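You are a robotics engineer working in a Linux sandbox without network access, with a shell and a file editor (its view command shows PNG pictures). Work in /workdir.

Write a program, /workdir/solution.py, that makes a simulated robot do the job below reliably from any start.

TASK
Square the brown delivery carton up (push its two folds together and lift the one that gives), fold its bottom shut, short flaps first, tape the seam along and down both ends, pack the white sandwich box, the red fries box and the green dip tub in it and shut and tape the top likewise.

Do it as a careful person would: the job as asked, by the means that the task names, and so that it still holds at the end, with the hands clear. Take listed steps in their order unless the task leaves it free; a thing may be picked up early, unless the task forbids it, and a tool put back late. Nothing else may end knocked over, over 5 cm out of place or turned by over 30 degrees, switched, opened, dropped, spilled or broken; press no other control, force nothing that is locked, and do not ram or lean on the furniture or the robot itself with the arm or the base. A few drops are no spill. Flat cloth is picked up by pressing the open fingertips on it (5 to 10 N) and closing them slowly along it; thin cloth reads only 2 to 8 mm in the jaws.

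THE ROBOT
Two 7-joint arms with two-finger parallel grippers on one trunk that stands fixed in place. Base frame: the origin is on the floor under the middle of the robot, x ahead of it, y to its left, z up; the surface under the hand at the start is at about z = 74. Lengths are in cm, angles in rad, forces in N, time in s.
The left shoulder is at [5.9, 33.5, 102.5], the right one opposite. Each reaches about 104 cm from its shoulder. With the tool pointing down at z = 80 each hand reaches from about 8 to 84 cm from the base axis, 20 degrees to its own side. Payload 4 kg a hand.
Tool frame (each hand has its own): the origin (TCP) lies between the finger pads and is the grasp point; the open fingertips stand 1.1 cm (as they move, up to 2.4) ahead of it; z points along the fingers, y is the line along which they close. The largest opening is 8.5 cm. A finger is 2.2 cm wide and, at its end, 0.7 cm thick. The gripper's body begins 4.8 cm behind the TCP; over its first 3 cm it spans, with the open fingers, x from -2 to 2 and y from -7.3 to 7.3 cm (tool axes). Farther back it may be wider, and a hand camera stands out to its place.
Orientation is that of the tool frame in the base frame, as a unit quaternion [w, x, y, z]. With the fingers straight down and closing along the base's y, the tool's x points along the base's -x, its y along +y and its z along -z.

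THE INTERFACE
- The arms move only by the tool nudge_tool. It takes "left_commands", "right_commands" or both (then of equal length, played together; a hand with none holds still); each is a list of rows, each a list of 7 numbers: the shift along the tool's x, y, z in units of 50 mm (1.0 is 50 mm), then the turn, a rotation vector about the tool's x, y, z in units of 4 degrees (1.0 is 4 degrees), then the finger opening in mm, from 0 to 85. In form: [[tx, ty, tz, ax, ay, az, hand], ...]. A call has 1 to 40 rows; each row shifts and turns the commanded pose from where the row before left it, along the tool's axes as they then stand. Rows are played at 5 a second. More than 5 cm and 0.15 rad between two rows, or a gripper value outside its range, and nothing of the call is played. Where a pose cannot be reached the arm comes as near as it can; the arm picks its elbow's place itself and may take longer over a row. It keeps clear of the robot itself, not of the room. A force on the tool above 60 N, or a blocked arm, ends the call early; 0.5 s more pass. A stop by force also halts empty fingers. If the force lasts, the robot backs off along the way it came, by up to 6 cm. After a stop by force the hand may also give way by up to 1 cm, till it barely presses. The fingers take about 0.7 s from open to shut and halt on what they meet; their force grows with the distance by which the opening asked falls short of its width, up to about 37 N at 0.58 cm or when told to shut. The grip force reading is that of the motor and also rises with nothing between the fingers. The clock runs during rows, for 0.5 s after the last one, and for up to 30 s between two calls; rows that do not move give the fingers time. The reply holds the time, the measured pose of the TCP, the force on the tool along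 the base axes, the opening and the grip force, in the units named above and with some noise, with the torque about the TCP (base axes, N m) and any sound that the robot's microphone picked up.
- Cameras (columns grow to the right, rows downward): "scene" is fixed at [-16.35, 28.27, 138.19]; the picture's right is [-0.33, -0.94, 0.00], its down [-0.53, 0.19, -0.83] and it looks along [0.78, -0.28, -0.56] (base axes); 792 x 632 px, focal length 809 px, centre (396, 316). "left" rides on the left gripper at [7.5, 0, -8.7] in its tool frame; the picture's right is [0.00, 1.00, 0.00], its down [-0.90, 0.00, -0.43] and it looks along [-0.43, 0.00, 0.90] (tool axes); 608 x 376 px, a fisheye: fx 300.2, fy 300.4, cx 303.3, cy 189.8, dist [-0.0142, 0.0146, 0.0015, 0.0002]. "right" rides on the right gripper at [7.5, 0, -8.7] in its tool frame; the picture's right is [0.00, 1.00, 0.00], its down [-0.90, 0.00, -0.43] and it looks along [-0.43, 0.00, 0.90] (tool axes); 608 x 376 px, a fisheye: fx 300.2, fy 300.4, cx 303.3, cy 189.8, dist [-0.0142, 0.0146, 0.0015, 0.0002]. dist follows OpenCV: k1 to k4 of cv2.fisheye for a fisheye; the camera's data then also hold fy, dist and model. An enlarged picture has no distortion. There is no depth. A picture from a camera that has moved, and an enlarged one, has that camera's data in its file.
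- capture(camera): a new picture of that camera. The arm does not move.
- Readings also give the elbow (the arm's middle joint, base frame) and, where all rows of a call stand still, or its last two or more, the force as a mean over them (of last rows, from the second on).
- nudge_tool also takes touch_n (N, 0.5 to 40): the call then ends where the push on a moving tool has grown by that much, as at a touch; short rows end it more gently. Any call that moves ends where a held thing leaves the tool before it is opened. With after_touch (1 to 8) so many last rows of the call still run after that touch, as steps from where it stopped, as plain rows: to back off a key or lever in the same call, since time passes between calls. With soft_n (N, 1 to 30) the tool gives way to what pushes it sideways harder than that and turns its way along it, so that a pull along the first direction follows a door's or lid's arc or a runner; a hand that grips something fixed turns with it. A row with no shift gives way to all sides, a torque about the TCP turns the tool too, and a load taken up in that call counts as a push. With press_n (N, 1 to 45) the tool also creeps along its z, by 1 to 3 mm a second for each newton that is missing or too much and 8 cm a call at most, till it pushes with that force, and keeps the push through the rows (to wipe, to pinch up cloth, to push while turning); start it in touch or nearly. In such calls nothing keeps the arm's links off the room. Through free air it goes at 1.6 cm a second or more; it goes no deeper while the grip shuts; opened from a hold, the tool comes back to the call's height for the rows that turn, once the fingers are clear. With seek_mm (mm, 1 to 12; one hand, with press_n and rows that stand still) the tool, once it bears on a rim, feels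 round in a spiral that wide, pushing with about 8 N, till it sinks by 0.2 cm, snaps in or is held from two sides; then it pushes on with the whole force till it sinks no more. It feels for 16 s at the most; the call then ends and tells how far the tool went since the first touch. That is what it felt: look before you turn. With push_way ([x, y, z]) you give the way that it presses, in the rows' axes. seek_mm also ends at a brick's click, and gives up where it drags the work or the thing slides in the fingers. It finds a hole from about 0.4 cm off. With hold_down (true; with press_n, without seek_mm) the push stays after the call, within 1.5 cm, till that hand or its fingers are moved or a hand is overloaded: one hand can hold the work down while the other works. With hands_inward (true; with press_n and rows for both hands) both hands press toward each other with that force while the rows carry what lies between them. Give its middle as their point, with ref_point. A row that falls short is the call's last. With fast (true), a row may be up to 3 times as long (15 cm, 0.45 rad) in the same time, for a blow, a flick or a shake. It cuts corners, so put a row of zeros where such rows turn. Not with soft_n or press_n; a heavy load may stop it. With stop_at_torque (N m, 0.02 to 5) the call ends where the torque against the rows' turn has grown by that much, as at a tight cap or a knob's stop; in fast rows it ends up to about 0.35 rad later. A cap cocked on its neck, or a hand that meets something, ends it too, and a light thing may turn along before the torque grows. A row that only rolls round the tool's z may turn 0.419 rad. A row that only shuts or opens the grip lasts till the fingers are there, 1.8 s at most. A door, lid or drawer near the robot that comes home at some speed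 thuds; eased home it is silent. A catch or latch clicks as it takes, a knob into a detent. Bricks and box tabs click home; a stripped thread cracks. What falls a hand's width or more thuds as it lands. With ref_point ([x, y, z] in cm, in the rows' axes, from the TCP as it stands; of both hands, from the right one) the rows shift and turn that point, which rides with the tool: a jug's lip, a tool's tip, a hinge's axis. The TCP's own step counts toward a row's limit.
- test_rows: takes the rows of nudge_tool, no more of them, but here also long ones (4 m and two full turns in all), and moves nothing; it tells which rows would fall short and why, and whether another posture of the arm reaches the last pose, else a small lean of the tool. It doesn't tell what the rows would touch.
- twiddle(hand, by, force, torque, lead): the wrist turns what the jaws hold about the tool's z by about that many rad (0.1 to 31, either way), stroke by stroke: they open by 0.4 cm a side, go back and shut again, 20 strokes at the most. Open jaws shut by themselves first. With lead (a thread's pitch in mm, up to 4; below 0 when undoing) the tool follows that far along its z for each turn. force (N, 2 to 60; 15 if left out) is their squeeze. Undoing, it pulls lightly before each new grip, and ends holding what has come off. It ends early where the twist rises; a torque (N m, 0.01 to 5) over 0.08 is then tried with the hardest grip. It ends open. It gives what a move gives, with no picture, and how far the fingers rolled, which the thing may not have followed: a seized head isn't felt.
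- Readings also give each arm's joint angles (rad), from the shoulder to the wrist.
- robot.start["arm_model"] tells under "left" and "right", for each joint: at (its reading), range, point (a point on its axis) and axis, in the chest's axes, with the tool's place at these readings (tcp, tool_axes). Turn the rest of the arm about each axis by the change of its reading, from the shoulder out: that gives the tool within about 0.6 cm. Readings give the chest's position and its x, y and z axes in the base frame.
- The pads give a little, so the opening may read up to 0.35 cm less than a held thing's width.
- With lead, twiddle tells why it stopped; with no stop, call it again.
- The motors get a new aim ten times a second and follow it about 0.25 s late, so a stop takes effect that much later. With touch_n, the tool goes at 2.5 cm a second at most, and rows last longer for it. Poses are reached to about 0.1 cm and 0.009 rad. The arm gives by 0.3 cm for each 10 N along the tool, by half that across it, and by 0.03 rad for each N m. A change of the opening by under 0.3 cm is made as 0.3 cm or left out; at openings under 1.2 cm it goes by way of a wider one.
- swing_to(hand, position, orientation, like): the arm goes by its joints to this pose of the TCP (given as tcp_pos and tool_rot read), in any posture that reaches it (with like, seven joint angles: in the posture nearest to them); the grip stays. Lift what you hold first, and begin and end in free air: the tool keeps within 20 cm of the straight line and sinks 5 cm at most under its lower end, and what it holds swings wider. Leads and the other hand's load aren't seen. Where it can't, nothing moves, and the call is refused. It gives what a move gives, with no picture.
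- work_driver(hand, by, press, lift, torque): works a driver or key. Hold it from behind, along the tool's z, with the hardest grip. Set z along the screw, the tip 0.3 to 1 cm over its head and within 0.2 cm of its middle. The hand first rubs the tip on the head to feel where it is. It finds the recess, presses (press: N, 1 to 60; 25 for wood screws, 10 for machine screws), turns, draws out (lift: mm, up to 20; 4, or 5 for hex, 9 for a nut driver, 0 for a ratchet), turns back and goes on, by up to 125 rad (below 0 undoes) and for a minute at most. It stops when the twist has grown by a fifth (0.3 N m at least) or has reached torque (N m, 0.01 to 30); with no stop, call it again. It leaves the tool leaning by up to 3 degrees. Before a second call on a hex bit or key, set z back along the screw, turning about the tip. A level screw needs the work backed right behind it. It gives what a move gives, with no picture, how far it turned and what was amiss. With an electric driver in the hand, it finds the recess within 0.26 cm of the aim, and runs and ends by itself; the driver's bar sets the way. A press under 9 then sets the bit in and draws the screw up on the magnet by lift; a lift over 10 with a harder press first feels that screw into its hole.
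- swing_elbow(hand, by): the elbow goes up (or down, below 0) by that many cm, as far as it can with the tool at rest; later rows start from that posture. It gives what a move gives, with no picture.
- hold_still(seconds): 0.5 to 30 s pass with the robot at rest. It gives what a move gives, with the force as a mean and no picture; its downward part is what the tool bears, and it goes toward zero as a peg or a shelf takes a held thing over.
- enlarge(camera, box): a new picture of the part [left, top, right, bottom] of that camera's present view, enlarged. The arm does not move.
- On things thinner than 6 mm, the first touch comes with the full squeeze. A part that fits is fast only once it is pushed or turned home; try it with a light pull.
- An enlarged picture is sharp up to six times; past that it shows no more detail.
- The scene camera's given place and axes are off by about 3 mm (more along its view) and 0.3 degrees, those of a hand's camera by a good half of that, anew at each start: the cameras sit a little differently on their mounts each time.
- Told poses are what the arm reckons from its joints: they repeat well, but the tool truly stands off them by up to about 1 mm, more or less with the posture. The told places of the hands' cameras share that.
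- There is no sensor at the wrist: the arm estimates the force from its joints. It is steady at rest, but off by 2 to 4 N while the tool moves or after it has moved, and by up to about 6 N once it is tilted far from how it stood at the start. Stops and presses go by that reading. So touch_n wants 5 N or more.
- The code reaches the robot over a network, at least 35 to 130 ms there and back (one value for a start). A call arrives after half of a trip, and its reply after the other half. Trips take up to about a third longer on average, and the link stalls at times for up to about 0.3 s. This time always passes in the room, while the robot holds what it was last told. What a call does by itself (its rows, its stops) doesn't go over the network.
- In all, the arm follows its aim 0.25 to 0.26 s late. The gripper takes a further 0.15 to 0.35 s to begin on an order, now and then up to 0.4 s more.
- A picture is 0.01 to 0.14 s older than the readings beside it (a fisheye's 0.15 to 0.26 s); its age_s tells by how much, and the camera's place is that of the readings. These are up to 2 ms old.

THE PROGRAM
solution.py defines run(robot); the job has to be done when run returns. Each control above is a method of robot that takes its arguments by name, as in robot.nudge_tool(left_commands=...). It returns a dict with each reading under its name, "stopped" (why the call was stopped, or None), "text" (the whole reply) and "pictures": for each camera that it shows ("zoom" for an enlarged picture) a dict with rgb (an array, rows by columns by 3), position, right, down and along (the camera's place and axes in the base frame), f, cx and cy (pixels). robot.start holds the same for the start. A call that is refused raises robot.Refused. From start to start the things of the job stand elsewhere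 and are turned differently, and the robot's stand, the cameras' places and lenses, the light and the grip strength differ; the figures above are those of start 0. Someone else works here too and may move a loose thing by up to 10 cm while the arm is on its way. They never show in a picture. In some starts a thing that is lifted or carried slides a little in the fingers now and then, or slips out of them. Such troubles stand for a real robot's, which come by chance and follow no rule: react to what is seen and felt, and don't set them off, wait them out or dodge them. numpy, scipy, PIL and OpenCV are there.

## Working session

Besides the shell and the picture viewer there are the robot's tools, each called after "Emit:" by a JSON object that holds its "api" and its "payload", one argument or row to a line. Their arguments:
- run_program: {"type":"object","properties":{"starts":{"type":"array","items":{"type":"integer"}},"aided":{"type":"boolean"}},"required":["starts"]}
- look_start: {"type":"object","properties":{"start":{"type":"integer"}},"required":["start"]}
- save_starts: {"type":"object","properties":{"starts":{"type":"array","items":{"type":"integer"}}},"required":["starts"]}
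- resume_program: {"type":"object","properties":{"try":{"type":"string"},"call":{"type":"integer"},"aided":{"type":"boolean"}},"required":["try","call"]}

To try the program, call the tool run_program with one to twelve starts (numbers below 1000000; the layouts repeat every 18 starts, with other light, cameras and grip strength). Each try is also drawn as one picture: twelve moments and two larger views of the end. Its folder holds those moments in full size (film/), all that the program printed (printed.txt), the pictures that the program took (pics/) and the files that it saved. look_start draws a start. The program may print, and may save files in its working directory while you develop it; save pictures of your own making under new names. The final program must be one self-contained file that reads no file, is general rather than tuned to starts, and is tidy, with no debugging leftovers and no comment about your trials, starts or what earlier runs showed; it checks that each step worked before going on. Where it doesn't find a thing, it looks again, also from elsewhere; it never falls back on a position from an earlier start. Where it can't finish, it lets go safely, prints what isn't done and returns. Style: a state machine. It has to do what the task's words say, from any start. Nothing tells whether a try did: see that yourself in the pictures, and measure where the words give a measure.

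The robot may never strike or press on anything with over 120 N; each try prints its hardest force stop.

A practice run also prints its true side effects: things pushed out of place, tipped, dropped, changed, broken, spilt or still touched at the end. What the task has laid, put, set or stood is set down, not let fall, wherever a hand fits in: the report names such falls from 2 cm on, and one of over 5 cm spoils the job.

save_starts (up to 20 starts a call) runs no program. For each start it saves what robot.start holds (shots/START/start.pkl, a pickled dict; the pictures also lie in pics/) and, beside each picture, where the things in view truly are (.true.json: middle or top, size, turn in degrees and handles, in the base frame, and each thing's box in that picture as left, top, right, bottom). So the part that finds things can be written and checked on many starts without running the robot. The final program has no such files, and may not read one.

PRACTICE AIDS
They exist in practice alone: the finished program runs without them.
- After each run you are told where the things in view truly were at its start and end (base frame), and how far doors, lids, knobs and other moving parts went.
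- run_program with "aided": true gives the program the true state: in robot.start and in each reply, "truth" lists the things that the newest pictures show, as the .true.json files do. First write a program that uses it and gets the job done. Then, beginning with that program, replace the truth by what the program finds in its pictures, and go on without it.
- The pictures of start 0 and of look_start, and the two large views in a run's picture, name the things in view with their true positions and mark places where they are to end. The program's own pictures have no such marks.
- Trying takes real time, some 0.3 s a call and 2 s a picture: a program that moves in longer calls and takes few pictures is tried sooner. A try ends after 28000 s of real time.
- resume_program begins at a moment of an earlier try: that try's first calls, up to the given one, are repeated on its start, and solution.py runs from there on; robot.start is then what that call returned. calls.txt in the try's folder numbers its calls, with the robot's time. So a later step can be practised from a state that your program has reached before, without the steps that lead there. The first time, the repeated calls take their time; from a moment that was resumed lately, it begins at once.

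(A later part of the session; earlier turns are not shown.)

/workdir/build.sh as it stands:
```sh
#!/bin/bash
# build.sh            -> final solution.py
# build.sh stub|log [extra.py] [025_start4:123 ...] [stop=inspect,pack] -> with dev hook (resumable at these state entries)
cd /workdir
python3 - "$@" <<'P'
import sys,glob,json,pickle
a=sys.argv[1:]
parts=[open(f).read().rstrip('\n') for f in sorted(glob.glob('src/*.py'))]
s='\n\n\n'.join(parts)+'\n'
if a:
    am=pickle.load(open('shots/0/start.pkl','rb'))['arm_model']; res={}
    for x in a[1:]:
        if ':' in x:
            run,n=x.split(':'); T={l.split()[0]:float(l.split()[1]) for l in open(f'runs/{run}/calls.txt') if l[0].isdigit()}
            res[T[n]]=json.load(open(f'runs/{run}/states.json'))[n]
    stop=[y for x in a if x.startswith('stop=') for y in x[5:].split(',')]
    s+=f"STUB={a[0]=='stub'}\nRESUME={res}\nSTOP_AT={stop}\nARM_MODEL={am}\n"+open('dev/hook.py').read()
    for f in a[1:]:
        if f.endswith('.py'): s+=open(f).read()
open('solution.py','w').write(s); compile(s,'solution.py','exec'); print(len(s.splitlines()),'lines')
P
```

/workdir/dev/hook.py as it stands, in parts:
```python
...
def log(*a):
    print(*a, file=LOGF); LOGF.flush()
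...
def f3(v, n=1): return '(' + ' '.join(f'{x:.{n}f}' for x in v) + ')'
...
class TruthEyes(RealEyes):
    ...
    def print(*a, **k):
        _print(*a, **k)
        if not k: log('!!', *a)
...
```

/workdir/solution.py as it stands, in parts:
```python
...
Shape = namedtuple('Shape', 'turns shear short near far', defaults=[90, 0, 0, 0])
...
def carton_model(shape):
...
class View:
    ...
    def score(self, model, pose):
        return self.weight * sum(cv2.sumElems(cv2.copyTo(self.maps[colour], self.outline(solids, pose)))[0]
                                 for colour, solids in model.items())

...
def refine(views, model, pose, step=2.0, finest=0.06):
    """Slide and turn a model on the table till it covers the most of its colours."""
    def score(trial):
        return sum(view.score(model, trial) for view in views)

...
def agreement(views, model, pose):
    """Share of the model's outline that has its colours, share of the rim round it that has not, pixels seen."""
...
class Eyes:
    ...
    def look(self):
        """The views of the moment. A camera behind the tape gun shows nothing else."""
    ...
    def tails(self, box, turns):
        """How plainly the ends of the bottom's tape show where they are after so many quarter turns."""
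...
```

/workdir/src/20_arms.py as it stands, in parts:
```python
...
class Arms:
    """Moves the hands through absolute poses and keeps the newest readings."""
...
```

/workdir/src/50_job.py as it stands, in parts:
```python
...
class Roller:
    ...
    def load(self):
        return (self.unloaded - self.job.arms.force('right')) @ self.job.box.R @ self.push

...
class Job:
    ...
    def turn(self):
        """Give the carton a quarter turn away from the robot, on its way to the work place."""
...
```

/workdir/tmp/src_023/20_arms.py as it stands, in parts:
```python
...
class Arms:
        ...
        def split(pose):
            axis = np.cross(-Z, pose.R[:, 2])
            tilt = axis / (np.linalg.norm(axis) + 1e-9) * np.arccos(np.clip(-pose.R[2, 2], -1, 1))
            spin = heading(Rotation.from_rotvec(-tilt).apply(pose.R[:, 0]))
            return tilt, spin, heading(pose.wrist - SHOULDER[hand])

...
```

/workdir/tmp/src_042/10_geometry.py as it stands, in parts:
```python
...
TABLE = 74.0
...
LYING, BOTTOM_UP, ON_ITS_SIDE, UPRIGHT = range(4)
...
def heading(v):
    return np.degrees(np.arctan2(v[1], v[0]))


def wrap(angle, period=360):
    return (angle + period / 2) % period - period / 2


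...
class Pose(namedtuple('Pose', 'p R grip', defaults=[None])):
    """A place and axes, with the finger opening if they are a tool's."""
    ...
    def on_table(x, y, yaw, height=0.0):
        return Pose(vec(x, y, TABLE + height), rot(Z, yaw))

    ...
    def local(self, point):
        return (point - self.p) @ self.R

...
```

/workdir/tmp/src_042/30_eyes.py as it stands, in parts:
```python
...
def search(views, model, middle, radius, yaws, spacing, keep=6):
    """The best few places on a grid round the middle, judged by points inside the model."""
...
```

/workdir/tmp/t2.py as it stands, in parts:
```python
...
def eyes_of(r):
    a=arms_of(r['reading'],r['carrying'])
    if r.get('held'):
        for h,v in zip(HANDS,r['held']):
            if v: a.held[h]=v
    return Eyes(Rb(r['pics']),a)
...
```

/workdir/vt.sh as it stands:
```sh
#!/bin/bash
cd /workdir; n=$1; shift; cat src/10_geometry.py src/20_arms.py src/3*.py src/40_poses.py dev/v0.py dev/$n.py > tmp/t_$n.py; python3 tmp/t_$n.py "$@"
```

View /workdir/tmp/m.png

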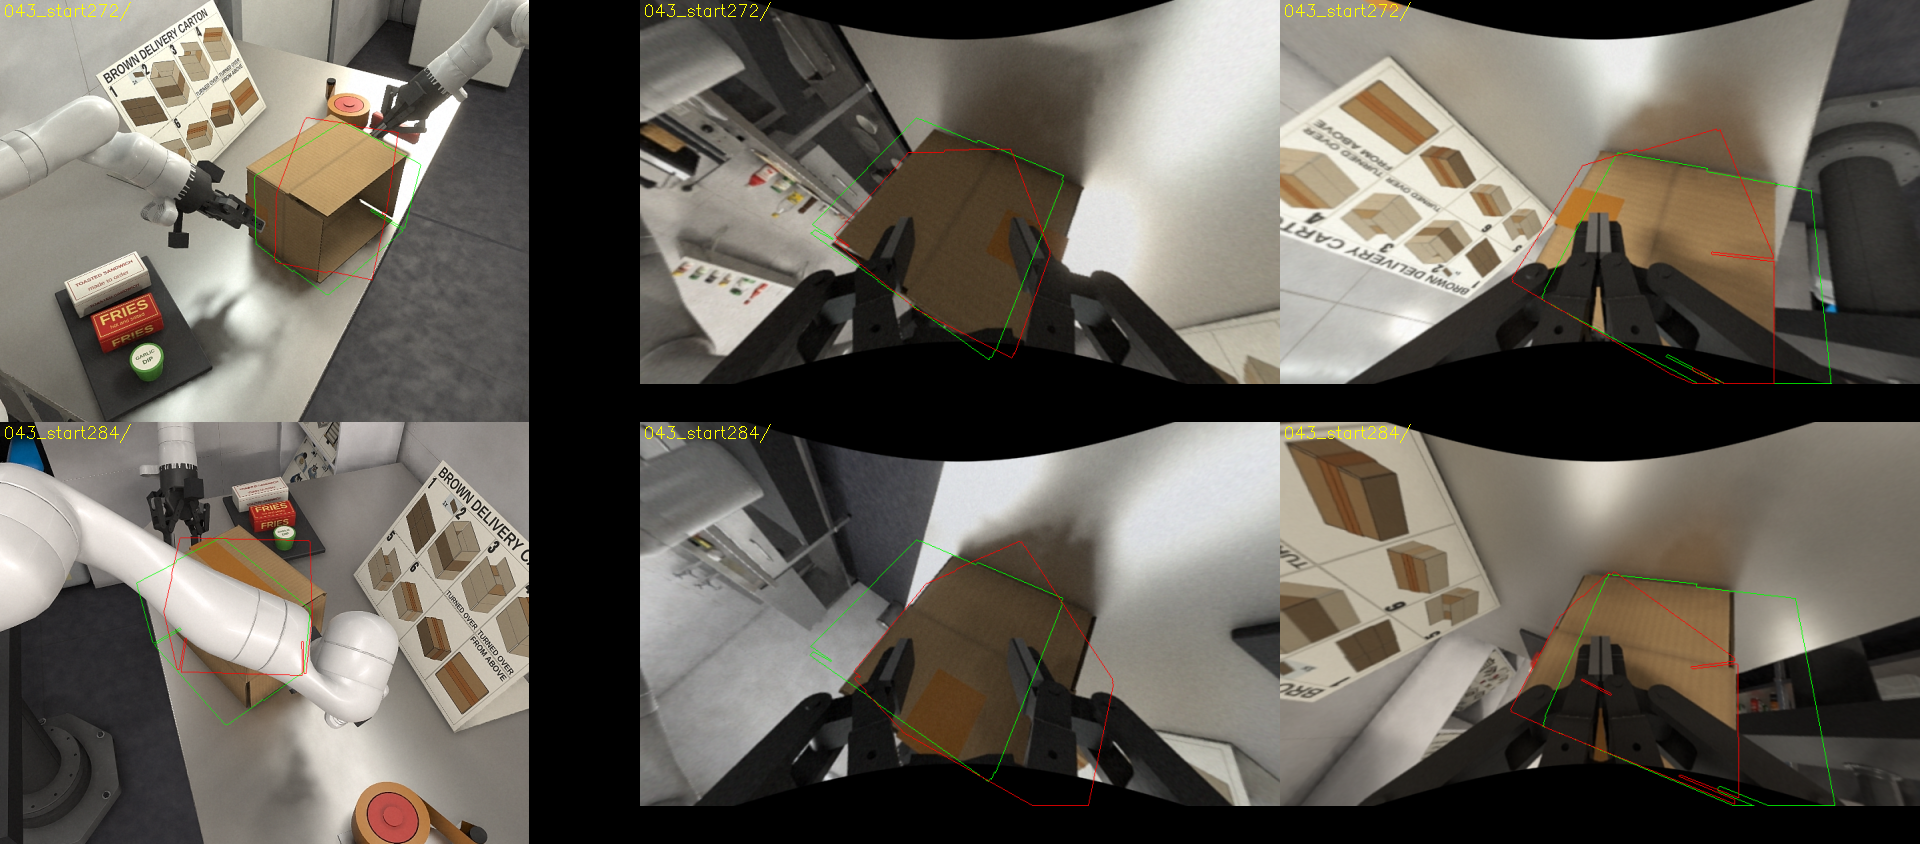

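```bash
cd /workdir; grep -E "^\[22[3-8]\]" runs/043_start284/log.txt | cut -c1-420; echo; for d in runs/04[23]_start* runs/03[5-9]_start*; do [ -f $d/log.txt ] && echo -n "$d: " && grep -E "carry:350<turn" $d/log.txt | sed -E 's/.* t([0-9]+).*/\1/' | tr '\n' ' ' && echo; done | cut -c1-150; sed -n '/^def turner/,/^def at_short/p' src/40_poses.py; sed -n '/^def pivot/,/^$/p' src/40_poses.py; sed -n '/def spread/,/^$/p' src/20_arms.py
```

```text
[223] 513s carry:345<turn:311 |l p(-16.3 -0.7 14.1) e(2.7 0.8 -4.0) F(2 2 0) w6.04/0 q(0.4 1.0 -0.7 2.1 -0.7 -1.3 -1.3) |r p(16.6 -0.2 15.2) e(-3.3 -0.7 -4.0) F(0 -0 -1) q(-0.4 0.8 -0.1 1.3 -0.7 1.1 -0.7) => Kbf=90 rbf=90 fbf=90 lbf=90 lw=90 d(0.7 -0.2) 3 t90
[224] 516s carry:346<turn:311 |l p(-14.2 -0.6 14.0) e(2.2 0.2 -0.1) F(-3 1 1) w6.08/1 q(0.4 1.0 -0.7 2.0 -0.7 -1.3 -1.3) |r p(14.5 -0.3 15.1) e(-2.1 -0.1 -0.0) F(6 -0 -0) q(-0.4 0.8 -0.1 1.3 -0.7 1.1 -0.7) => Kbf=90 rbf=90 fbf=90 lbf=90 lw=90 d(0.1 -0.1) 2 t90
[225] 522s carry:350<turn:311 |l p(-12.8 -0.9 11.2) e(1.1 -0.1 -2.9) F(-7 1 2) w5.84/2 q(-0.2 1.4 -1.4 1.2 -2.4 -0.9 0.2) |r p(16.0 -0.5 11.8) e(1.9 -0.3 -3.3) F(5 -0 5) q(-0.4 0.9 -0.1 1.3 -0.7 1.1 -0.6) => Kbf=90 rbf=90 fbf=90 lbf=90 lw=90 d(1.6 -0.7) 2 t90
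[226] 524s carry:351<turn:311 |l p(-12.7 -0.9 10.0) e(-0.3 0.1 -0.8) F(-6 -0 2) w5.96/2 q(-0.2 1.4 -1.4 1.2 -2.4 -0.9 0.2) |r p(16.0 -0.5 10.7) e(0.5 -0.0 -0.9) F(5 0 4) q(-0.4 0.9 -0.1 1.3 -0.7 1.1 -0.6) => Kbf=90 rbf=90 fbf=90 lbf=90 lw=90 d(1.7 -0.8) 3 t90
[227] 525s carry:352<turn:311 |l p(-14.0 -1.0 9.8) e(-1.6 -0.1 0.0) F(2 -0 -2) w5.84/0 q(-0.2 1.4 -1.4 1.3 -2.4 -0.9 0.2) |r p(17.1 -0.4 10.5) e(1.5 0.0 -0.0) F(-0 -0 -0) q(-0.4 0.9 -0.1 1.3 -0.7 1.1 -0.6) => Kbf=90 rbf=90 fbf=90 lbf=90 lw=90 d(1.5 -0.8) 3 t90
[228] 527s carry:353<turn:311 |l p(-18.0 -1.2 13.7) e(-4.1 -0.2 3.9) F(2 -1 -1) w5.84/0 q(-0.3 1.4 -1.4 1.4 -2.4 -0.9 0.2) |r p(21.0 -0.3 14.4) e(4.0 0.1 3.8) F(-1 -0 1) q(-0.4 0.9 -0.0 1.1 -0.6 1.3 -0.6)

runs/042_start252: 90 180 90 
runs/042_start257: 90 180 90 
runs/042_start263: 90 180 90 
runs/042_start270: 90 180 90 
runs/042_start271: 90 180 90 
runs/042_start272: 90 
runs/042_start273: 90 180 90 
runs/042_start274: 90 180 90 
runs/042_start275: 90 180 90 
runs/042_start276: 90 180 90 
runs/042_start277: 90 180 90 
runs/042_start278: 90 180 90 
runs/043_start257: 90 175 91 
runs/043_start272: 90 153 
runs/043_start273: 90 173 89 
runs/043_start278: 89 177 91 
runs/043_start279: 90 177 91 
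runs/043_start280: 90 174 91 
runs/043_start281: 89 177 89 
runs/043_start282: 90 178 91 
runs/043_start283: 90 178 92 
runs/043_start284: 89 90 
runs/043_start285: 90 178 91 
runs/043_start286: 90 175 91 
runs/035_start201: 
runs/035_start202: 
runs/035_start203: 
runs/035_start204: 
runs/035_start205: 
runs/035_start208: 
runs/035_start209: 
runs/035_start211: 
runs/035_start213: 
runs/035_start214: 
runs/035_start215: 
runs/035_start216: 
runs/036_start219: 
runs/036_start220: 
runs/036_start223: 
runs/036_start224: 
runs/036_start228: 
runs/036_start233: 
runs/037_start234: 
runs/037_start235: 
runs/037_start238: 
runs/037_start241: 
runs/037_start242: 
runs/037_start243: 
runs/037_start245: 
runs/037_start248: 
runs/039_start250: 
runs/039_start252: 
runs/039_start253: 
runs/039_start254: 
runs/039_start255: 
runs/039_start257: 
runs/039_start259: 
runs/039_start261: 
runs/039_start263: 
runs/039_start264: 
runs/039_start265: 
runs/039_start266: 
def turner(middle, roll, gap):
    """Both left fingertips on the left wall, the hand rolled toward the robot about the carton's length."""
    c, s = cos_sin(55)
    inward = rot(X, roll) @ -Z
    axes = aimed(c * X + s * inward, -X)
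    return Pose(middle - (HALF_LENGTH + gap) * X - axes @ vec(-1.1, 0, 1.87), axes, 60)


def pivot(middle, tilt, gap):
    """One right fingertip's corner on the right wall, for the carton to turn about."""
    axes = rot(X, tilt) @ rot(Y, 28) @ aimed(-Z, X) @ rot(Z, 12)
    return pushing(axes, middle + (HALF_LENGTH + gap) * X, -X)


def overreach(box):
    """How far the lying carton has to go to the left for the right hand to take it."""
    return next((back for back in range(12) if stretch('right', box @ pivot(vec(-back, 0, 12), 60, 4)) < REACH), 12)


def at_short_flap(side, deck, angle):
def pivot(middle, tilt, gap):
    """One right fingertip's corner on the right wall, for the carton to turn about."""
    axes = rot(X, tilt) @ rot(Y, 28) @ aimed(-Z, X) @ rot(Z, 12)
    return pushing(axes, middle + (HALF_LENGTH + gap) * X, -X)

    def spread(self, box):
        """How far the carton keeps the hands apart."""
        return (self.lag('right') - self.lag('left')) @ box.R[:, 0]
```

```bash
cd /workdir; cat > dev/turns.py <<'E'
import glob,re,sys
for f in sorted(sum((glob.glob(f'runs/{p}*/log.txt') for p in sys.argv[1:]),[])):
    out=[];cur=[];err=''
    last='?'
    for l in open(f):
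        if l.startswith('   see carton'): err=l.split('err')[1].split(' (0.')[0].strip() if 'err' in l else '?'
        m=re.search(r' t(\d+)',l.split('=>')[1]) if '=>' in l else None
        if m: last=m.group(1)
        if re.search(r'carry:\d+<turn',l):
            F=re.findall(r'F\((-?\d+)',l)
            cur.append((last,F))
        elif cur:
            if len(cur)>=5: out.append(f"e{e0} F{','.join(cur[1][1])}/{','.join(cur[2][1])} t{cur[2][0]}")
            cur=[]
        if not cur: e0=err
    print(f.split('/')[1],' | '.join(out))
E
python3 dev/turns.py 035 036 037 039 042 043
```

```text
035_start201 e(0.1 0.4) 0.1 F-8,6/-4,5 t89 | e(0.5 0.3) 1.4 F-6,5/-3,5 t174 | e(-0.1 0.1) 3.2 F-6,6/-5,6 t90
035_start202 e(-0.6 0.5) 1.8 F-6,10/-4,8 t89 | e(-0.3 -0.2) 4.4 F-6,8/-5,8 t172 | e(-0.9 -0.2) 3.6 F-5,9/-5,7 t90
035_start203 e(-0.5 -0.1) 2.6 F-7,9/-7,6 t90 | e(-0.2 -0.3) 2.0 F-8,6/-7,7 t177 | e(-0.4 -0.3) 2.2 F-9,6/-8,7 t91
035_start204 e(-0.5 0.4) 0.9 F-6,4/-7,4 t90 | e(-0.5 -0.1) 2.9 F-7,6/-5,6 t173 | e(-0.8 -0.1) 3.7 F-6,5/-6,4 t90
035_start205 
035_start208 e(-0.2 0.5) 0.3 F-9,6/-4,5 t89 | e(-0.2 -0.1) 2.0 F-9,6/-5,7 t177 | e(-0.5 -0.1) 2.8 F-9,6/-5,5 t90
035_start209 e(-0.7 -0.1) 1.6 F-12,6/-8,6 t90 | e(-0.2 -0.2) 3.7 F-12,7/-7,7 t171 | e(0.0 -4.1) -0.2 F-12,6/-7,4 t99 | e(-0.1 -0.0) 1.4 F-10,5/-9,6 t90 | e(0.1 0.1) 2.3 F-11,3/-10,7 t90 | e(0.1 0.1) 1.8 F-10,4/-8,5 t90
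035_start211 e(-0.0 0.3) -0.5 F-10,8/-6,7 t90 | e(-0.0 0.2) 0.3 F-9,7/-7,7 t176 | e(-0.1 0.2) 0.8 F-7,6/-8,6 t91
035_start213 e(-0.5 0.2) 0.6 F-4,6/-4,6 t90 | e(-0.4 -0.3) 1.1 F-7,8/-6,6 t177 | e(-0.1 -0.2) 1.1 F-7,6/-5,7 t91
035_start214 e(0.2 0.3) 0.1 F-10,3/-7,2 t89 | e(0.0 -0.1) 0.8 F-10,4/-9,3 t175 | e(-0.2 -0.1) 2.0 F-9,4/-6,3 t91
035_start215 e(-0.3 0.0) 1.2 F-8,2/-6,1 t89 | e(-0.1 0.0) 0.3 F-6,2/-6,3 t175 | e(-0.3 -0.0) 1.1 F-7,3/-8,4 t91
035_start216 e(-0.2 0.5) -0.2 F-8,5/-6,6 t89 | e(-0.3 0.2) -0.1 F-7,5/-6,3 t176 | e(-0.4 -0.0) 2.7 F-9,6/-6,5 t91
036_start219 
036_start220 
036_start223 
036_start224 
036_start228 
036_start233 
037_start234 e(-0.4 0.1) 1.3 F-6,8/-6,7 t90
037_start235 e(-0.3 0.2) 1.5 F-5,6/-7,6 t89
037_start238 e(-0.6 0.2) 0.5 F-7,6/-5,5 t90
037_start241 e(-0.3 -0.1) 2.0 F-6,6/-6,6 t90
037_start242 e(-0.3 0.2) 0.5 F-7,7/-7,7 t89
037_start243 e(-0.7 -0.0) 1.1 F-3,5/-7,4 t89
037_start245 e(-0.5 0.2) 1.0 F-2,5/-6,6 t90
037_start248 e(-0.1 0.4) 1.7 F-6,6/-7,7 t90
039_start250 e(-0.1 0.3) 0.7 F-11,8/-9,6 t90 | e(-0.2 -0.1) 1.1 F-12,9/-9,7 t175 | e(-0.5 -0.2) 2.2 F-12,6/-8,8 t91
039_start252 e(-0.1 0.2) 0.1 F-8,6/-7,7 t89 | e(-0.2 -0.4) 2.2 F-7,6/-7,5 t176 | e(-0.7 -0.4) 3.4 F-6,5/-6,5 t90
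039_start253 e(-0.2 0.4) -0.3 F-6,5/-3,4 t89 | e(-0.3 -0.1) 1.4 F-7,8/-6,6 t177 | e(-0.3 -0.1) 2.6 F-7,7/-3,9 t91
039_start254 e(-0.8 -0.3) 4.3 F-5,8/-5,10 t90 | e(-0.3 -0.2) 2.0 F-3,8/-6,9 t175 | e(-0.6 -0.2) 2.7 F-4,9/-6,8 t91
039_start255 e(-0.2 0.3) 0.0 F-6,5/-8,5 t90 | e(0.0 -0.1) 2.2 F-7,7/-7,6 t177 | e(-0.5 -0.2) 3.1 F-6,7/-8,6 t91
039_start257 e(-0.4 -0.2) 2.2 F-6,5/-5,5 t90 | e(-0.1 -0.1) 1.9 F-7,5/-7,5 t175 | e(-0.5 -0.2) 2.6 F-6,4/-8,5 t91
039_start259 e(-0.5 0.1) 0.6 F-8,6/-5,3 t89 | e(-0.2 0.0) -0.6 F-9,4/-5,2 t174 | e(-0.1 -0.0) 1.1 F-9,4/-6,3 t90
039_start261 e(-0.7 -0.1) 2.7 F-3,6/-6,7 t90 | e(-0.4 -0.5) 3.4 F-6,9/-6,10 t175 | e(-0.5 -0.4) 3.8 F-5,8/-7,8 t89
039_start263 e(-0.8 0.1) 0.7 F-5,6/-7,8 t89 | e(-0.8 -0.4) 3.5 F-5,6/-6,6 t176 | e(-1.2 -0.5) 4.4 F-6,8/-7,8 t94
039_start264 e(-0.2 0.4) 1.3 F-7,5/-8,5 t90 | e(0.0 0.1) 0.5 F-7,4/-7,4 t178 | e(0.1 0.0) 1.2 F-8,5/-6,3 t93
039_start265 e(-0.3 -0.1) 2.1 F-6,5/-4,6 t90 | e(0.0 -0.3) 1.7 F-5,4/-5,6 t176 | e(-0.3 -0.3) 2.4 F-6,6/-4,7 t89
039_start266 e(-0.7 -0.0) 3.9 F-7,7/-7,7 t90 | e(-0.6 0.2) -0.2 F-10,6/-8,7 t175 | e(-0.5 -0.1) 2.9 F-9,8/-9,7 t90
042_start252 e(-0.3 -0.1) 1.6 F-6,6/-5,6 t90 | e(-0.3 -0.4) 1.9 F-6,5/-7,6 t177 | e(-0.5 -0.4) 3.6 F-9,5/-7,5 t89
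042_start257 e(-0.4 -0.1) 2.5 F-5,4/-6,4 t89 | e(-0.1 -0.1) 2.0 F-5,4/-8,4 t174 | e(-0.4 -0.2) 2.3 F-4,4/-6,3 t90
042_start263 e(-0.9 0.0) 0.5 F-5,6/-7,8 t89 | e(-0.6 -0.4) 3.9 F-6,8/-7,7 t172 | e(-1.3 -0.5) 4.8 F-7,8/-6,7 t108
042_start270 e(-0.3 -0.1) 1.7 F-7,7/-3,6 t90 | e(-0.1 -0.1) 1.1 F-6,7/-2,6 t177 | e(-0.1 -0.0) 1.1 F-6,6/-4,6 t92
042_start271 e(-0.5 0.2) 1.6 F-6,7/-7,7 t90 | e(-0.3 0.4) -1.1 F-6,7/-6,6 t174 | e(-0.3 0.0) 2.2 F-5,7/-5,6 t91
042_start272 e(-0.3 0.0) 1.5 F-6,4/-7,4 t90
042_start273 e(-0.5 0.3) 1.7 F-7,6/-5,5 t89 | e(0.4 0.1) 2.6 F-8,6/-8,8 t176 | e(-0.7 -0.2) 3.5 F-8,8/-7,7 t90
042_start274 e(-0.2 0.1) -0.0 F-8,5/-3,4 t90 | e(-0.1 -0.3) 1.5 F-5,6/-6,5 t176 | e(-0.5 -0.4) 1.5 F-5,5/-5,7 t91
042_start275 e(-0.4 -0.2) 1.2 F-6,7/-4,4 t90 | e(0.0 -0.3) 1.4 F-4,6/-6,5 t177 | e(-0.1 -0.3) 0.9 F-4,6/-6,6 t92
042_start276 e(-0.2 -0.3) 1.3 F-7,9/-5,7 t90 | e(-0.3 -0.1) 0.0 F-5,8/-6,6 t176 | e(-0.5 -0.5) 2.5 F-6,7/-7,8 t89
042_start277 e(-0.3 0.1) 1.3 F-6,7/-4,5 t90 | e(-0.1 0.3) -1.3 F-5,7/-6,7 t166 | e(-0.1 -0.2) 1.4 F-7,8/-7,7 t91
042_start278 e(-0.3 -0.0) -0.6 F-9,7/-8,6 t89 | e(-0.3 0.2) -0.5 F-8,8/-9,9 t174 | e(-0.5 -0.1) 1.3 F-7,9/-7,8 t91
043_start257 e(-0.4 -0.0) 1.5 F-7,6/-7,4 t90 | e(-0.0 -0.0) 1.9 F-6,4/-8,5 t175 | e(-0.3 -0.0) 2.5 F-5,4/-6,4 t91
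043_start272 e(-0.2 0.0) 1.6 F-8,5/-6,5 t90 | e(0.2 0.3) -0.6 F-6,5/-8,4 t153
043_start273 e(-0.4 0.3) 1.7 F-8,6/-7,6 t90 | e(0.4 0.2) 2.1 F-8,6/-8,7 t173 | e(-0.6 -0.1) 3.6 F-7,6/-7,6 t89
043_start278 e(-0.4 0.0) 0.1 F-6,7/-8,8 t89 | e(-0.2 0.1) 0.9 F-7,7/-8,6 t177 | e(-0.5 -0.2) 2.2 F-8,9/-9,7 t91
043_start279 e(-0.2 0.3) 0.3 F-7,5/-3,4 t90 | e(-0.3 -0.2) 0.8 F-8,6/-6,4 t177 | e(-0.1 0.0) 0.9 F-7,5/-6,4 t91
043_start280 e(-0.5 0.0) 2.5 F-8,6/-2,5 t90 | e(-0.1 -0.1) 1.6 F-6,5/-2,5 t174 | e(-0.4 -0.2) 1.9 F-6,6/-3,6 t91
043_start281 e(-0.4 0.4) 0.9 F-7,5/-6,3 t89 | e(-0.4 0.3) 1.1 F-7,3/-8,5 t177 | e(-0.7 -0.1) 4.6 F-8,6/-7,7 t89
043_start282 e(-0.2 0.1) 1.1 F-11,7/-5,8 t90 | e(0.1 -0.2) 1.7 F-13,6/-7,6 t178 | e(0.1 -0.2) 1.1 F-14,7/-5,6 t91
043_start283 e(0.0 0.1) 0.0 F-8,6/-6,6 t90 | e(0.4 0.1) 0.1 F-9,6/-6,6 t178 | e(0.0 0.2) 0.3 F-8,5/-7,6 t92
043_start284 e(-0.7 0.1) 0.4 F-4,6/-5,5 t89 | e(-0.7 0.3) -2.6 F-3,6/-7,5 t90
043_start285 e(-0.5 0.2) 2.1 F-4,5/-6,5 t90 | e(-0.4 0.0) 0.2 F-4,7/-7,7 t178 | e(-0.2 -0.0) 2.5 F-3,7/-7,5 t91
043_start286 e(-0.3 0.2) 1.2 F-11,7/-5,5 t90 | e(-0.0 -0.0) 2.2 F-12,8/-8,8 t175 | e(-0.3 -0.1) 1.3 F-12,5/-6,6 t91
```

```bash
cd /workdir; cat > dev/x_fine.py <<'E'

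_move = Arms.move
def fine_move(s, **order):
    if isinstance(order.get('left'), list) and len(order['left']) == 13 and order.get('turn') == 4:
        for k in range(13):
            _move(s, **{**order, 'left': order['left'][k:k + 1], 'right': order['right'][k:k + 1]})
            t = s.robot.truth; B = s.robot.job.box
            log('   FINE', k, t['C']['tilt'], {n[2:]: f3(B.local(np.array(t[n]['centre']))) + (f" {t[n]['now']:.0f}" if 'flap' in n else '') for n in t if n.startswith('C ') and n in s.robot.fresh and t[n].get('centre') and ('top' in n or 'wall' in n)})
        return None
    return _move(s, **order)
Arms.move = fine_move
E
cat runs/043_start284/states.json | python3 -c "import json,sys; d=json.load(sys.stdin); print([(k,v.get('state') if isinstance(v,dict) else None) for k,v in d.items()])"; sed -n 200,260p dev/hook.py
cat > dev/v61.py <<'E'
def tbox(t):
    c=t['C']
    if 'C left wall' in t and 'C right wall' in t and t['C left wall']['now'] > 70 and c['tilt'] > 20:
        l, r = np.array(t['C left wall']['centre']), np.array(t['C right wall']['centre'])
        yaw = heading(r - l)
        if c['tilt'] > 80 and c['tilt'] < 100 and abs(wrap(c['yaw'] - yaw, 180)) < 8: yaw += wrap(c['yaw'] - yaw, 180)
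        return Pose.on_table(*((l + r) / 2)[:2], yaw)
    return Pose.on_table(*c['centre'][:2], c['yaw'])
def tturns(t):
    z=t['C']['centre'][2]-TABLE
    return LYING if z < 2.5 else UPRIGHT if z < 8 else BOTTOM_UP if z < 15.5 else ON_ITS_SIDE
def err(t,p): 
    d=t.local(p.p); return f'({d[0]:5.1f} {d[1]:5.1f} {wrap(p.yaw-t.yaw):5.1f})'
if __name__=='__main__' and sys.argv[1:2]==['scan']:
  keep=[]
  for f in sorted(glob.glob('runs/03[5-9]*/look_*_likeliest.pkl')+glob.glob('runs/04*/look_*_likeliest.pkl')):
    r=pickle.load(open(f,'rb'))
    if 'turn' in r['where'] and 'C' in r['truth']: keep.append(f)
  json.dump(keep,open('tmp/turn_looks.json','w')); print(len(keep))
E
./vt.sh v61 scan
```

```text
[('3', 'square'), ('27', 'check_square'), ('35', 'turn'), ('48', 'fold_short'), ('69', 'fold_long'), ('88', 'fold_long'), ('103', 'fetch_gun'), ('117', 'tape'), ('121', 'locate_gun'), ('125', 'fetch_gun'), ('133', 'tape'), ('137', 'locate_gun'), ('141', 'fetch_gun'), ('149', 'tape'), ('201', 'return_gun'), ('210', 'inspect'), ('216', 'turn'), ('231', 'turn'), ('240', 'turn'), ('246', 'turn'), ('255', 'turn'), ('261', 'turn')]
def dec(v):
    if not isinstance(v, dict): return v
    if '~P' in v: return Pose(np.array(v['~P'][0]), np.array(v['~P'][1]), v['~P'][2])
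    if '~S' in v: return Shape(*v['~S'])
    if '~s' in v: return set(v['~s'])
    if '~B' in v:
        b = Bench.__new__(Bench); vars(b).update(dec(v['~B'])); return b
    return {k: dec(x) for k, x in v.items()}
STATES = {}
def logged(job, tap, name):
    real = getattr(Job, name)
    def state(self):
        if sys._getframe(1).f_code.co_name == 'run':
            STATES[tap.n] = dict(state=name, job=enc({k: v for k, v in vars(job).items() if k not in ('robot', 'arms', 'eyes', 'setbacks')}),
                                 arms=enc({k: getattr(job.arms, k) for k in ('aim', 'carrying', 'held')}), truth=tap.truth.copy())
            json.dump(STATES, open('states.json', 'w')); log(f'>> {name} at call {tap.n}')
            if name in STOP_AT: return None
        return real(self)
    state.__name__ = name
    setattr(Job, name, state)
def resume(job, tap, robot):
    st = RESUME[min(RESUME, key=lambda t: abs(t - robot.start['time_s']))]
    tap.truth = {**st['truth'], **tap.truth}
    vars(job).update(dec(st['job'])); vars(job.arms).update(dec(st['arms']))
    if not hasattr(job.bench, 'gun'): job.bench.gun = job.gun_home or job.gun
    if 'experiment' in globals(): return experiment(job, tap)
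    job.run(getattr(job, st['state']))

JOB0 = Roller.__init__.__code__.co_firstlineno - 6
def run(robot):
    global print, Eyes
    tap = Tap(robot)
    def print(*a, **k):
        _print(*a, **k)
        if not k: log('!!', *a)
    Eyes = TruthEyes
    if 'arm_model' not in robot.start: tap.start = {**tap.hold_still(seconds=0.5), 'arm_model': ARM_MODEL}
    job = Job(tap); tap.job = job
    try:
        for name in ('square', 'turn', 'fold_short', 'fold_long', 'fetch_gun', 'tape', 'return_gun', 'inspect', 'pack', 'finish', 'make_room', 'check_square', 'draw_in', 'locate_gun', 'push_gun', 'overturn_gun', 'locate_food', 'put_in', 'pass_on', 'slide_food', 'slide_gun', 'lift_gun'): logged(job, tap, name)
        if RESUME: resume(job, tap, robot)
        else: job.run(job.survey)
    except Exception:
        log(traceback.format_exc()); raise
170
```

```bash
cd /workdir; cat dev/v61.py | sed '/^if __name__/,$d' > dev/v62.py; cat >> dev/v62.py <<'E'
for f in json.load(open('tmp/turn_looks.json')):
    r=load(f); e=eyes_of(r); vs=e.look(); T=tbox(r['truth']); tt=tturns(r['truth'])
    sh=r['shapes'][0]; box=r['guess']; m=carton_model(sh)
    pose,sc=refine(vs,m,box,2.0,0.1)
    mt=carton_model(Shape(tt)); st=sum(v.score(mt,T) for v in vs)
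    o=f"{f[5:17]} {f[-18:-14]} {sh.turns}/{tt} guess{err(T,box)} fit{err(T,pose)} truth/fit {st/sc:.2f} ag {np.array(agreement(vs,m,pose)[:2])}"
    if sh.turns>1:
        o+=f" tails guess {e.tails(box,sh.turns):.2f} {e.tails(box,sh.turns-1):.2f} fit {e.tails(pose,sh.turns):.2f} {e.tails(pose,sh.turns-1):.2f} true {e.tails(T,sh.turns):.2f} {e.tails(T,sh.turns-1):.2f}"
    print(o,flush=True)
E
nohup ./vt.sh v62 > tmp/v62.out 2>&1 &
./build.sh log dev/x_fine.py 043_start284:216 stop=pack; sed -i 's/^def run(robot):\n    global print/XX/' solution.py; tail -20 solution.py | head -8
```

```text
2264 lines
    Eyes = TruthEyes
    if 'arm_model' not in robot.start: tap.start = {**tap.hold_still(seconds=0.5), 'arm_model': ARM_MODEL}
    job = Job(tap); tap.job = job
    try:
        for name in ('square', 'turn', 'fold_short', 'fold_long', 'fetch_gun', 'tape', 'return_gun', 'inspect', 'pack', 'finish', 'make_room', 'check_square', 'draw_in', 'locate_gun', 'push_gun', 'overturn_gun', 'locate_food', 'put_in', 'pass_on', 'slide_food', 'slide_gun', 'lift_gun'): logged(job, tap, name)
        if RESUME: resume(job, tap, robot)
        else: job.run(job.survey)
    except Exception:
```

```bash
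cd /workdir; cat >> dev/x_fine.py <<'E'
def experiment(job, tap):
    try: job.turn()
    except Trouble as t: log('!!', t)
E
./build.sh log dev/x_fine.py 043_start284:216
```

```text
2267 lines
```

Emit:
{"api": "resume_program", "payload": {
  "try": "043_start284",
  "call": 216,
  "aided": true
}}

```text
start 284: the program ran to its end; ended at 532 s after 27 calls; force stops 0; side effects: none; picture: runs/044_start284/film.png
truly, at the start (base frame, cm): brown delivery carton middle [63.5, -22.5, 74.2], turned -90.0 degrees; white sandwich box middle [79.0, 22.5, 77.3], turned 2.0 degrees; brown delivery carton inside top [59.0, -22.5, 82.8], turned -90.0 degrees; red fries box middle [79.0, 13.0, 77.2], turned -3.0 degrees; green dip tub middle [79.0, 4.0, 77.1], turned 0.0 degrees; brown delivery carton back bottom flap middle [54.1, -39.5, 75.2], turned to 0.0 degrees (shut 90.0, open 0.0); brown delivery carton right bottom flap middle [54.5, -43.0, 74.5], turned to -0.0 degrees (shut 90.0, open 0.0); brown delivery carton back wall middle [63.5, -39.5, 75.2], turned to 178.0 degrees (shut 90.0, open 0.0); brown delivery carton front bottom flap middle [54.1, -22.5, 74.2], turned to 0.0 degrees (shut 90.0, open 0.0); brown delivery carton right wall middle [63.5, -43.0, 74.5], turned to 2.0 degrees (shut 90.0, open 0.0); brown delivery carton left bottom flap middle [54.5, -19.0, 74.9], turned to 0.0 degrees (shut 90.0, open 0.0); brown delivery carton left wall middle [63.5, -19.0, 74.9], turned to 2.0 degrees (shut 90.0, open 0.0); brown delivery carton back top flap middle [72.9, -39.5, 75.2], turned to 0.0 degrees (shut 90.0, open 0.0); brown delivery carton right top flap middle [72.5, -43.0, 74.5], turned to -0.0 degrees (shut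 90.0, open 0.0); brown delivery carton front top flap middle [72.9, -22.5, 74.2], turned to 0.0 degrees (shut 90.0, open 0.0); brown delivery carton left top flap middle [72.5, -19.0, 74.9], turned to 0.0 degrees (shut 90.0, open 0.0)
truly, at the end (base frame, cm): brown delivery carton middle [51.9, -25.4, 87.6], turned -68.0 degrees; white sandwich box middle [79.0, 22.5, 77.3], turned 2.0 degrees; red fries box middle [79.0, 13.0, 77.2], turned -3.0 degrees; green dip tub middle [79.0, 4.0, 77.1], turned 0.0 degrees; brown delivery carton left wall middle [55.5, -10.9, 87.6], turned to 89.8 degrees (shut 90.0, open 0.0); brown delivery carton right wall middle [64.6, -33.5, 87.6], turned to 89.8 degrees (shut 90.0, open 0.0); brown delivery carton left top flap middle [55.5, -11.0, 78.7], turned to 1.0 degrees (shut 90.0, open 0.0); brown delivery carton right top flap middle [64.5, -33.5, 78.7], turned to 0.5 degrees (shut 90.0, open 0.0); brown delivery carton right bottom flap middle [62.9, -29.5, 92.3], turned to 89.7 degrees (shut 90.0, open 0.0); brown delivery carton back bottom flap middle [64.1, -20.6, 92.7], turned to 90.0 degrees (shut 90.0, open 0.0); brown delivery carton back wall middle [68.1, -19.0, 87.6], turned to 90.2 degrees (shut 90.0, open 0.0); brown delivery carton front bottom flap middle [55.9, -23.8, 92.7], turned to 90.0 degrees (shut 90.0, open 0.0); brown delivery carton back top flap middle [68.0, -19.0, 78.3], turned to 0.7 degrees (shut 90.0, open 0.0); brown delivery carton front top flap middle [51.9, -25.4, 78.3], turned to -0.1 degrees (shut 90.0, open 0.0); red tape gun middle [67.1, -64.2, 76.9], turned -1.0 degrees; black order board middle [79.0, 13.5, 74.6], turned 0.0 degrees
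truly, parts that move: brown delivery carton back bottom flap turns from 90 (shut) to 0 (open) degrees: 0 at the start, 0 to 90.3 on the way, 90 at the end; brown delivery carton right bottom flap turns from 90 (shut) to 0 (open) degrees: -0 at the start, -0 to 125.3 on the way, 89.7 at the end; brown delivery carton back wall turns from 90 (shut) to 0 (open) degrees: 178 at the start, 45 to 178 on the way, 90.2 at the end; brown delivery carton front bottom flap turns from 90 (shut) to 0 (open) degrees: 0 at the start, -0.1 to 90.3 on the way, 90 at the end; brown delivery carton right wall turns from 90 (shut) to 0 (open) degrees: 2 at the start, 2 to 135 on the way, 89.8 at the end; brown delivery carton left bottom flap turns from 90 (shut) to 0 (open) degrees: 0 at the start, 0 to 131.1 on the way, 89.7 at the end; brown delivery carton left wall turns from 90 (shut) to 0 (open) degrees: 2 at the start, 2 to 135 on the way, 89.8 at the end; brown delivery carton back top flap turns from 90 (shut) to 0 (open) degrees: 0 at the start, 0 to 11.7 on the way, 0.7 at the end
```

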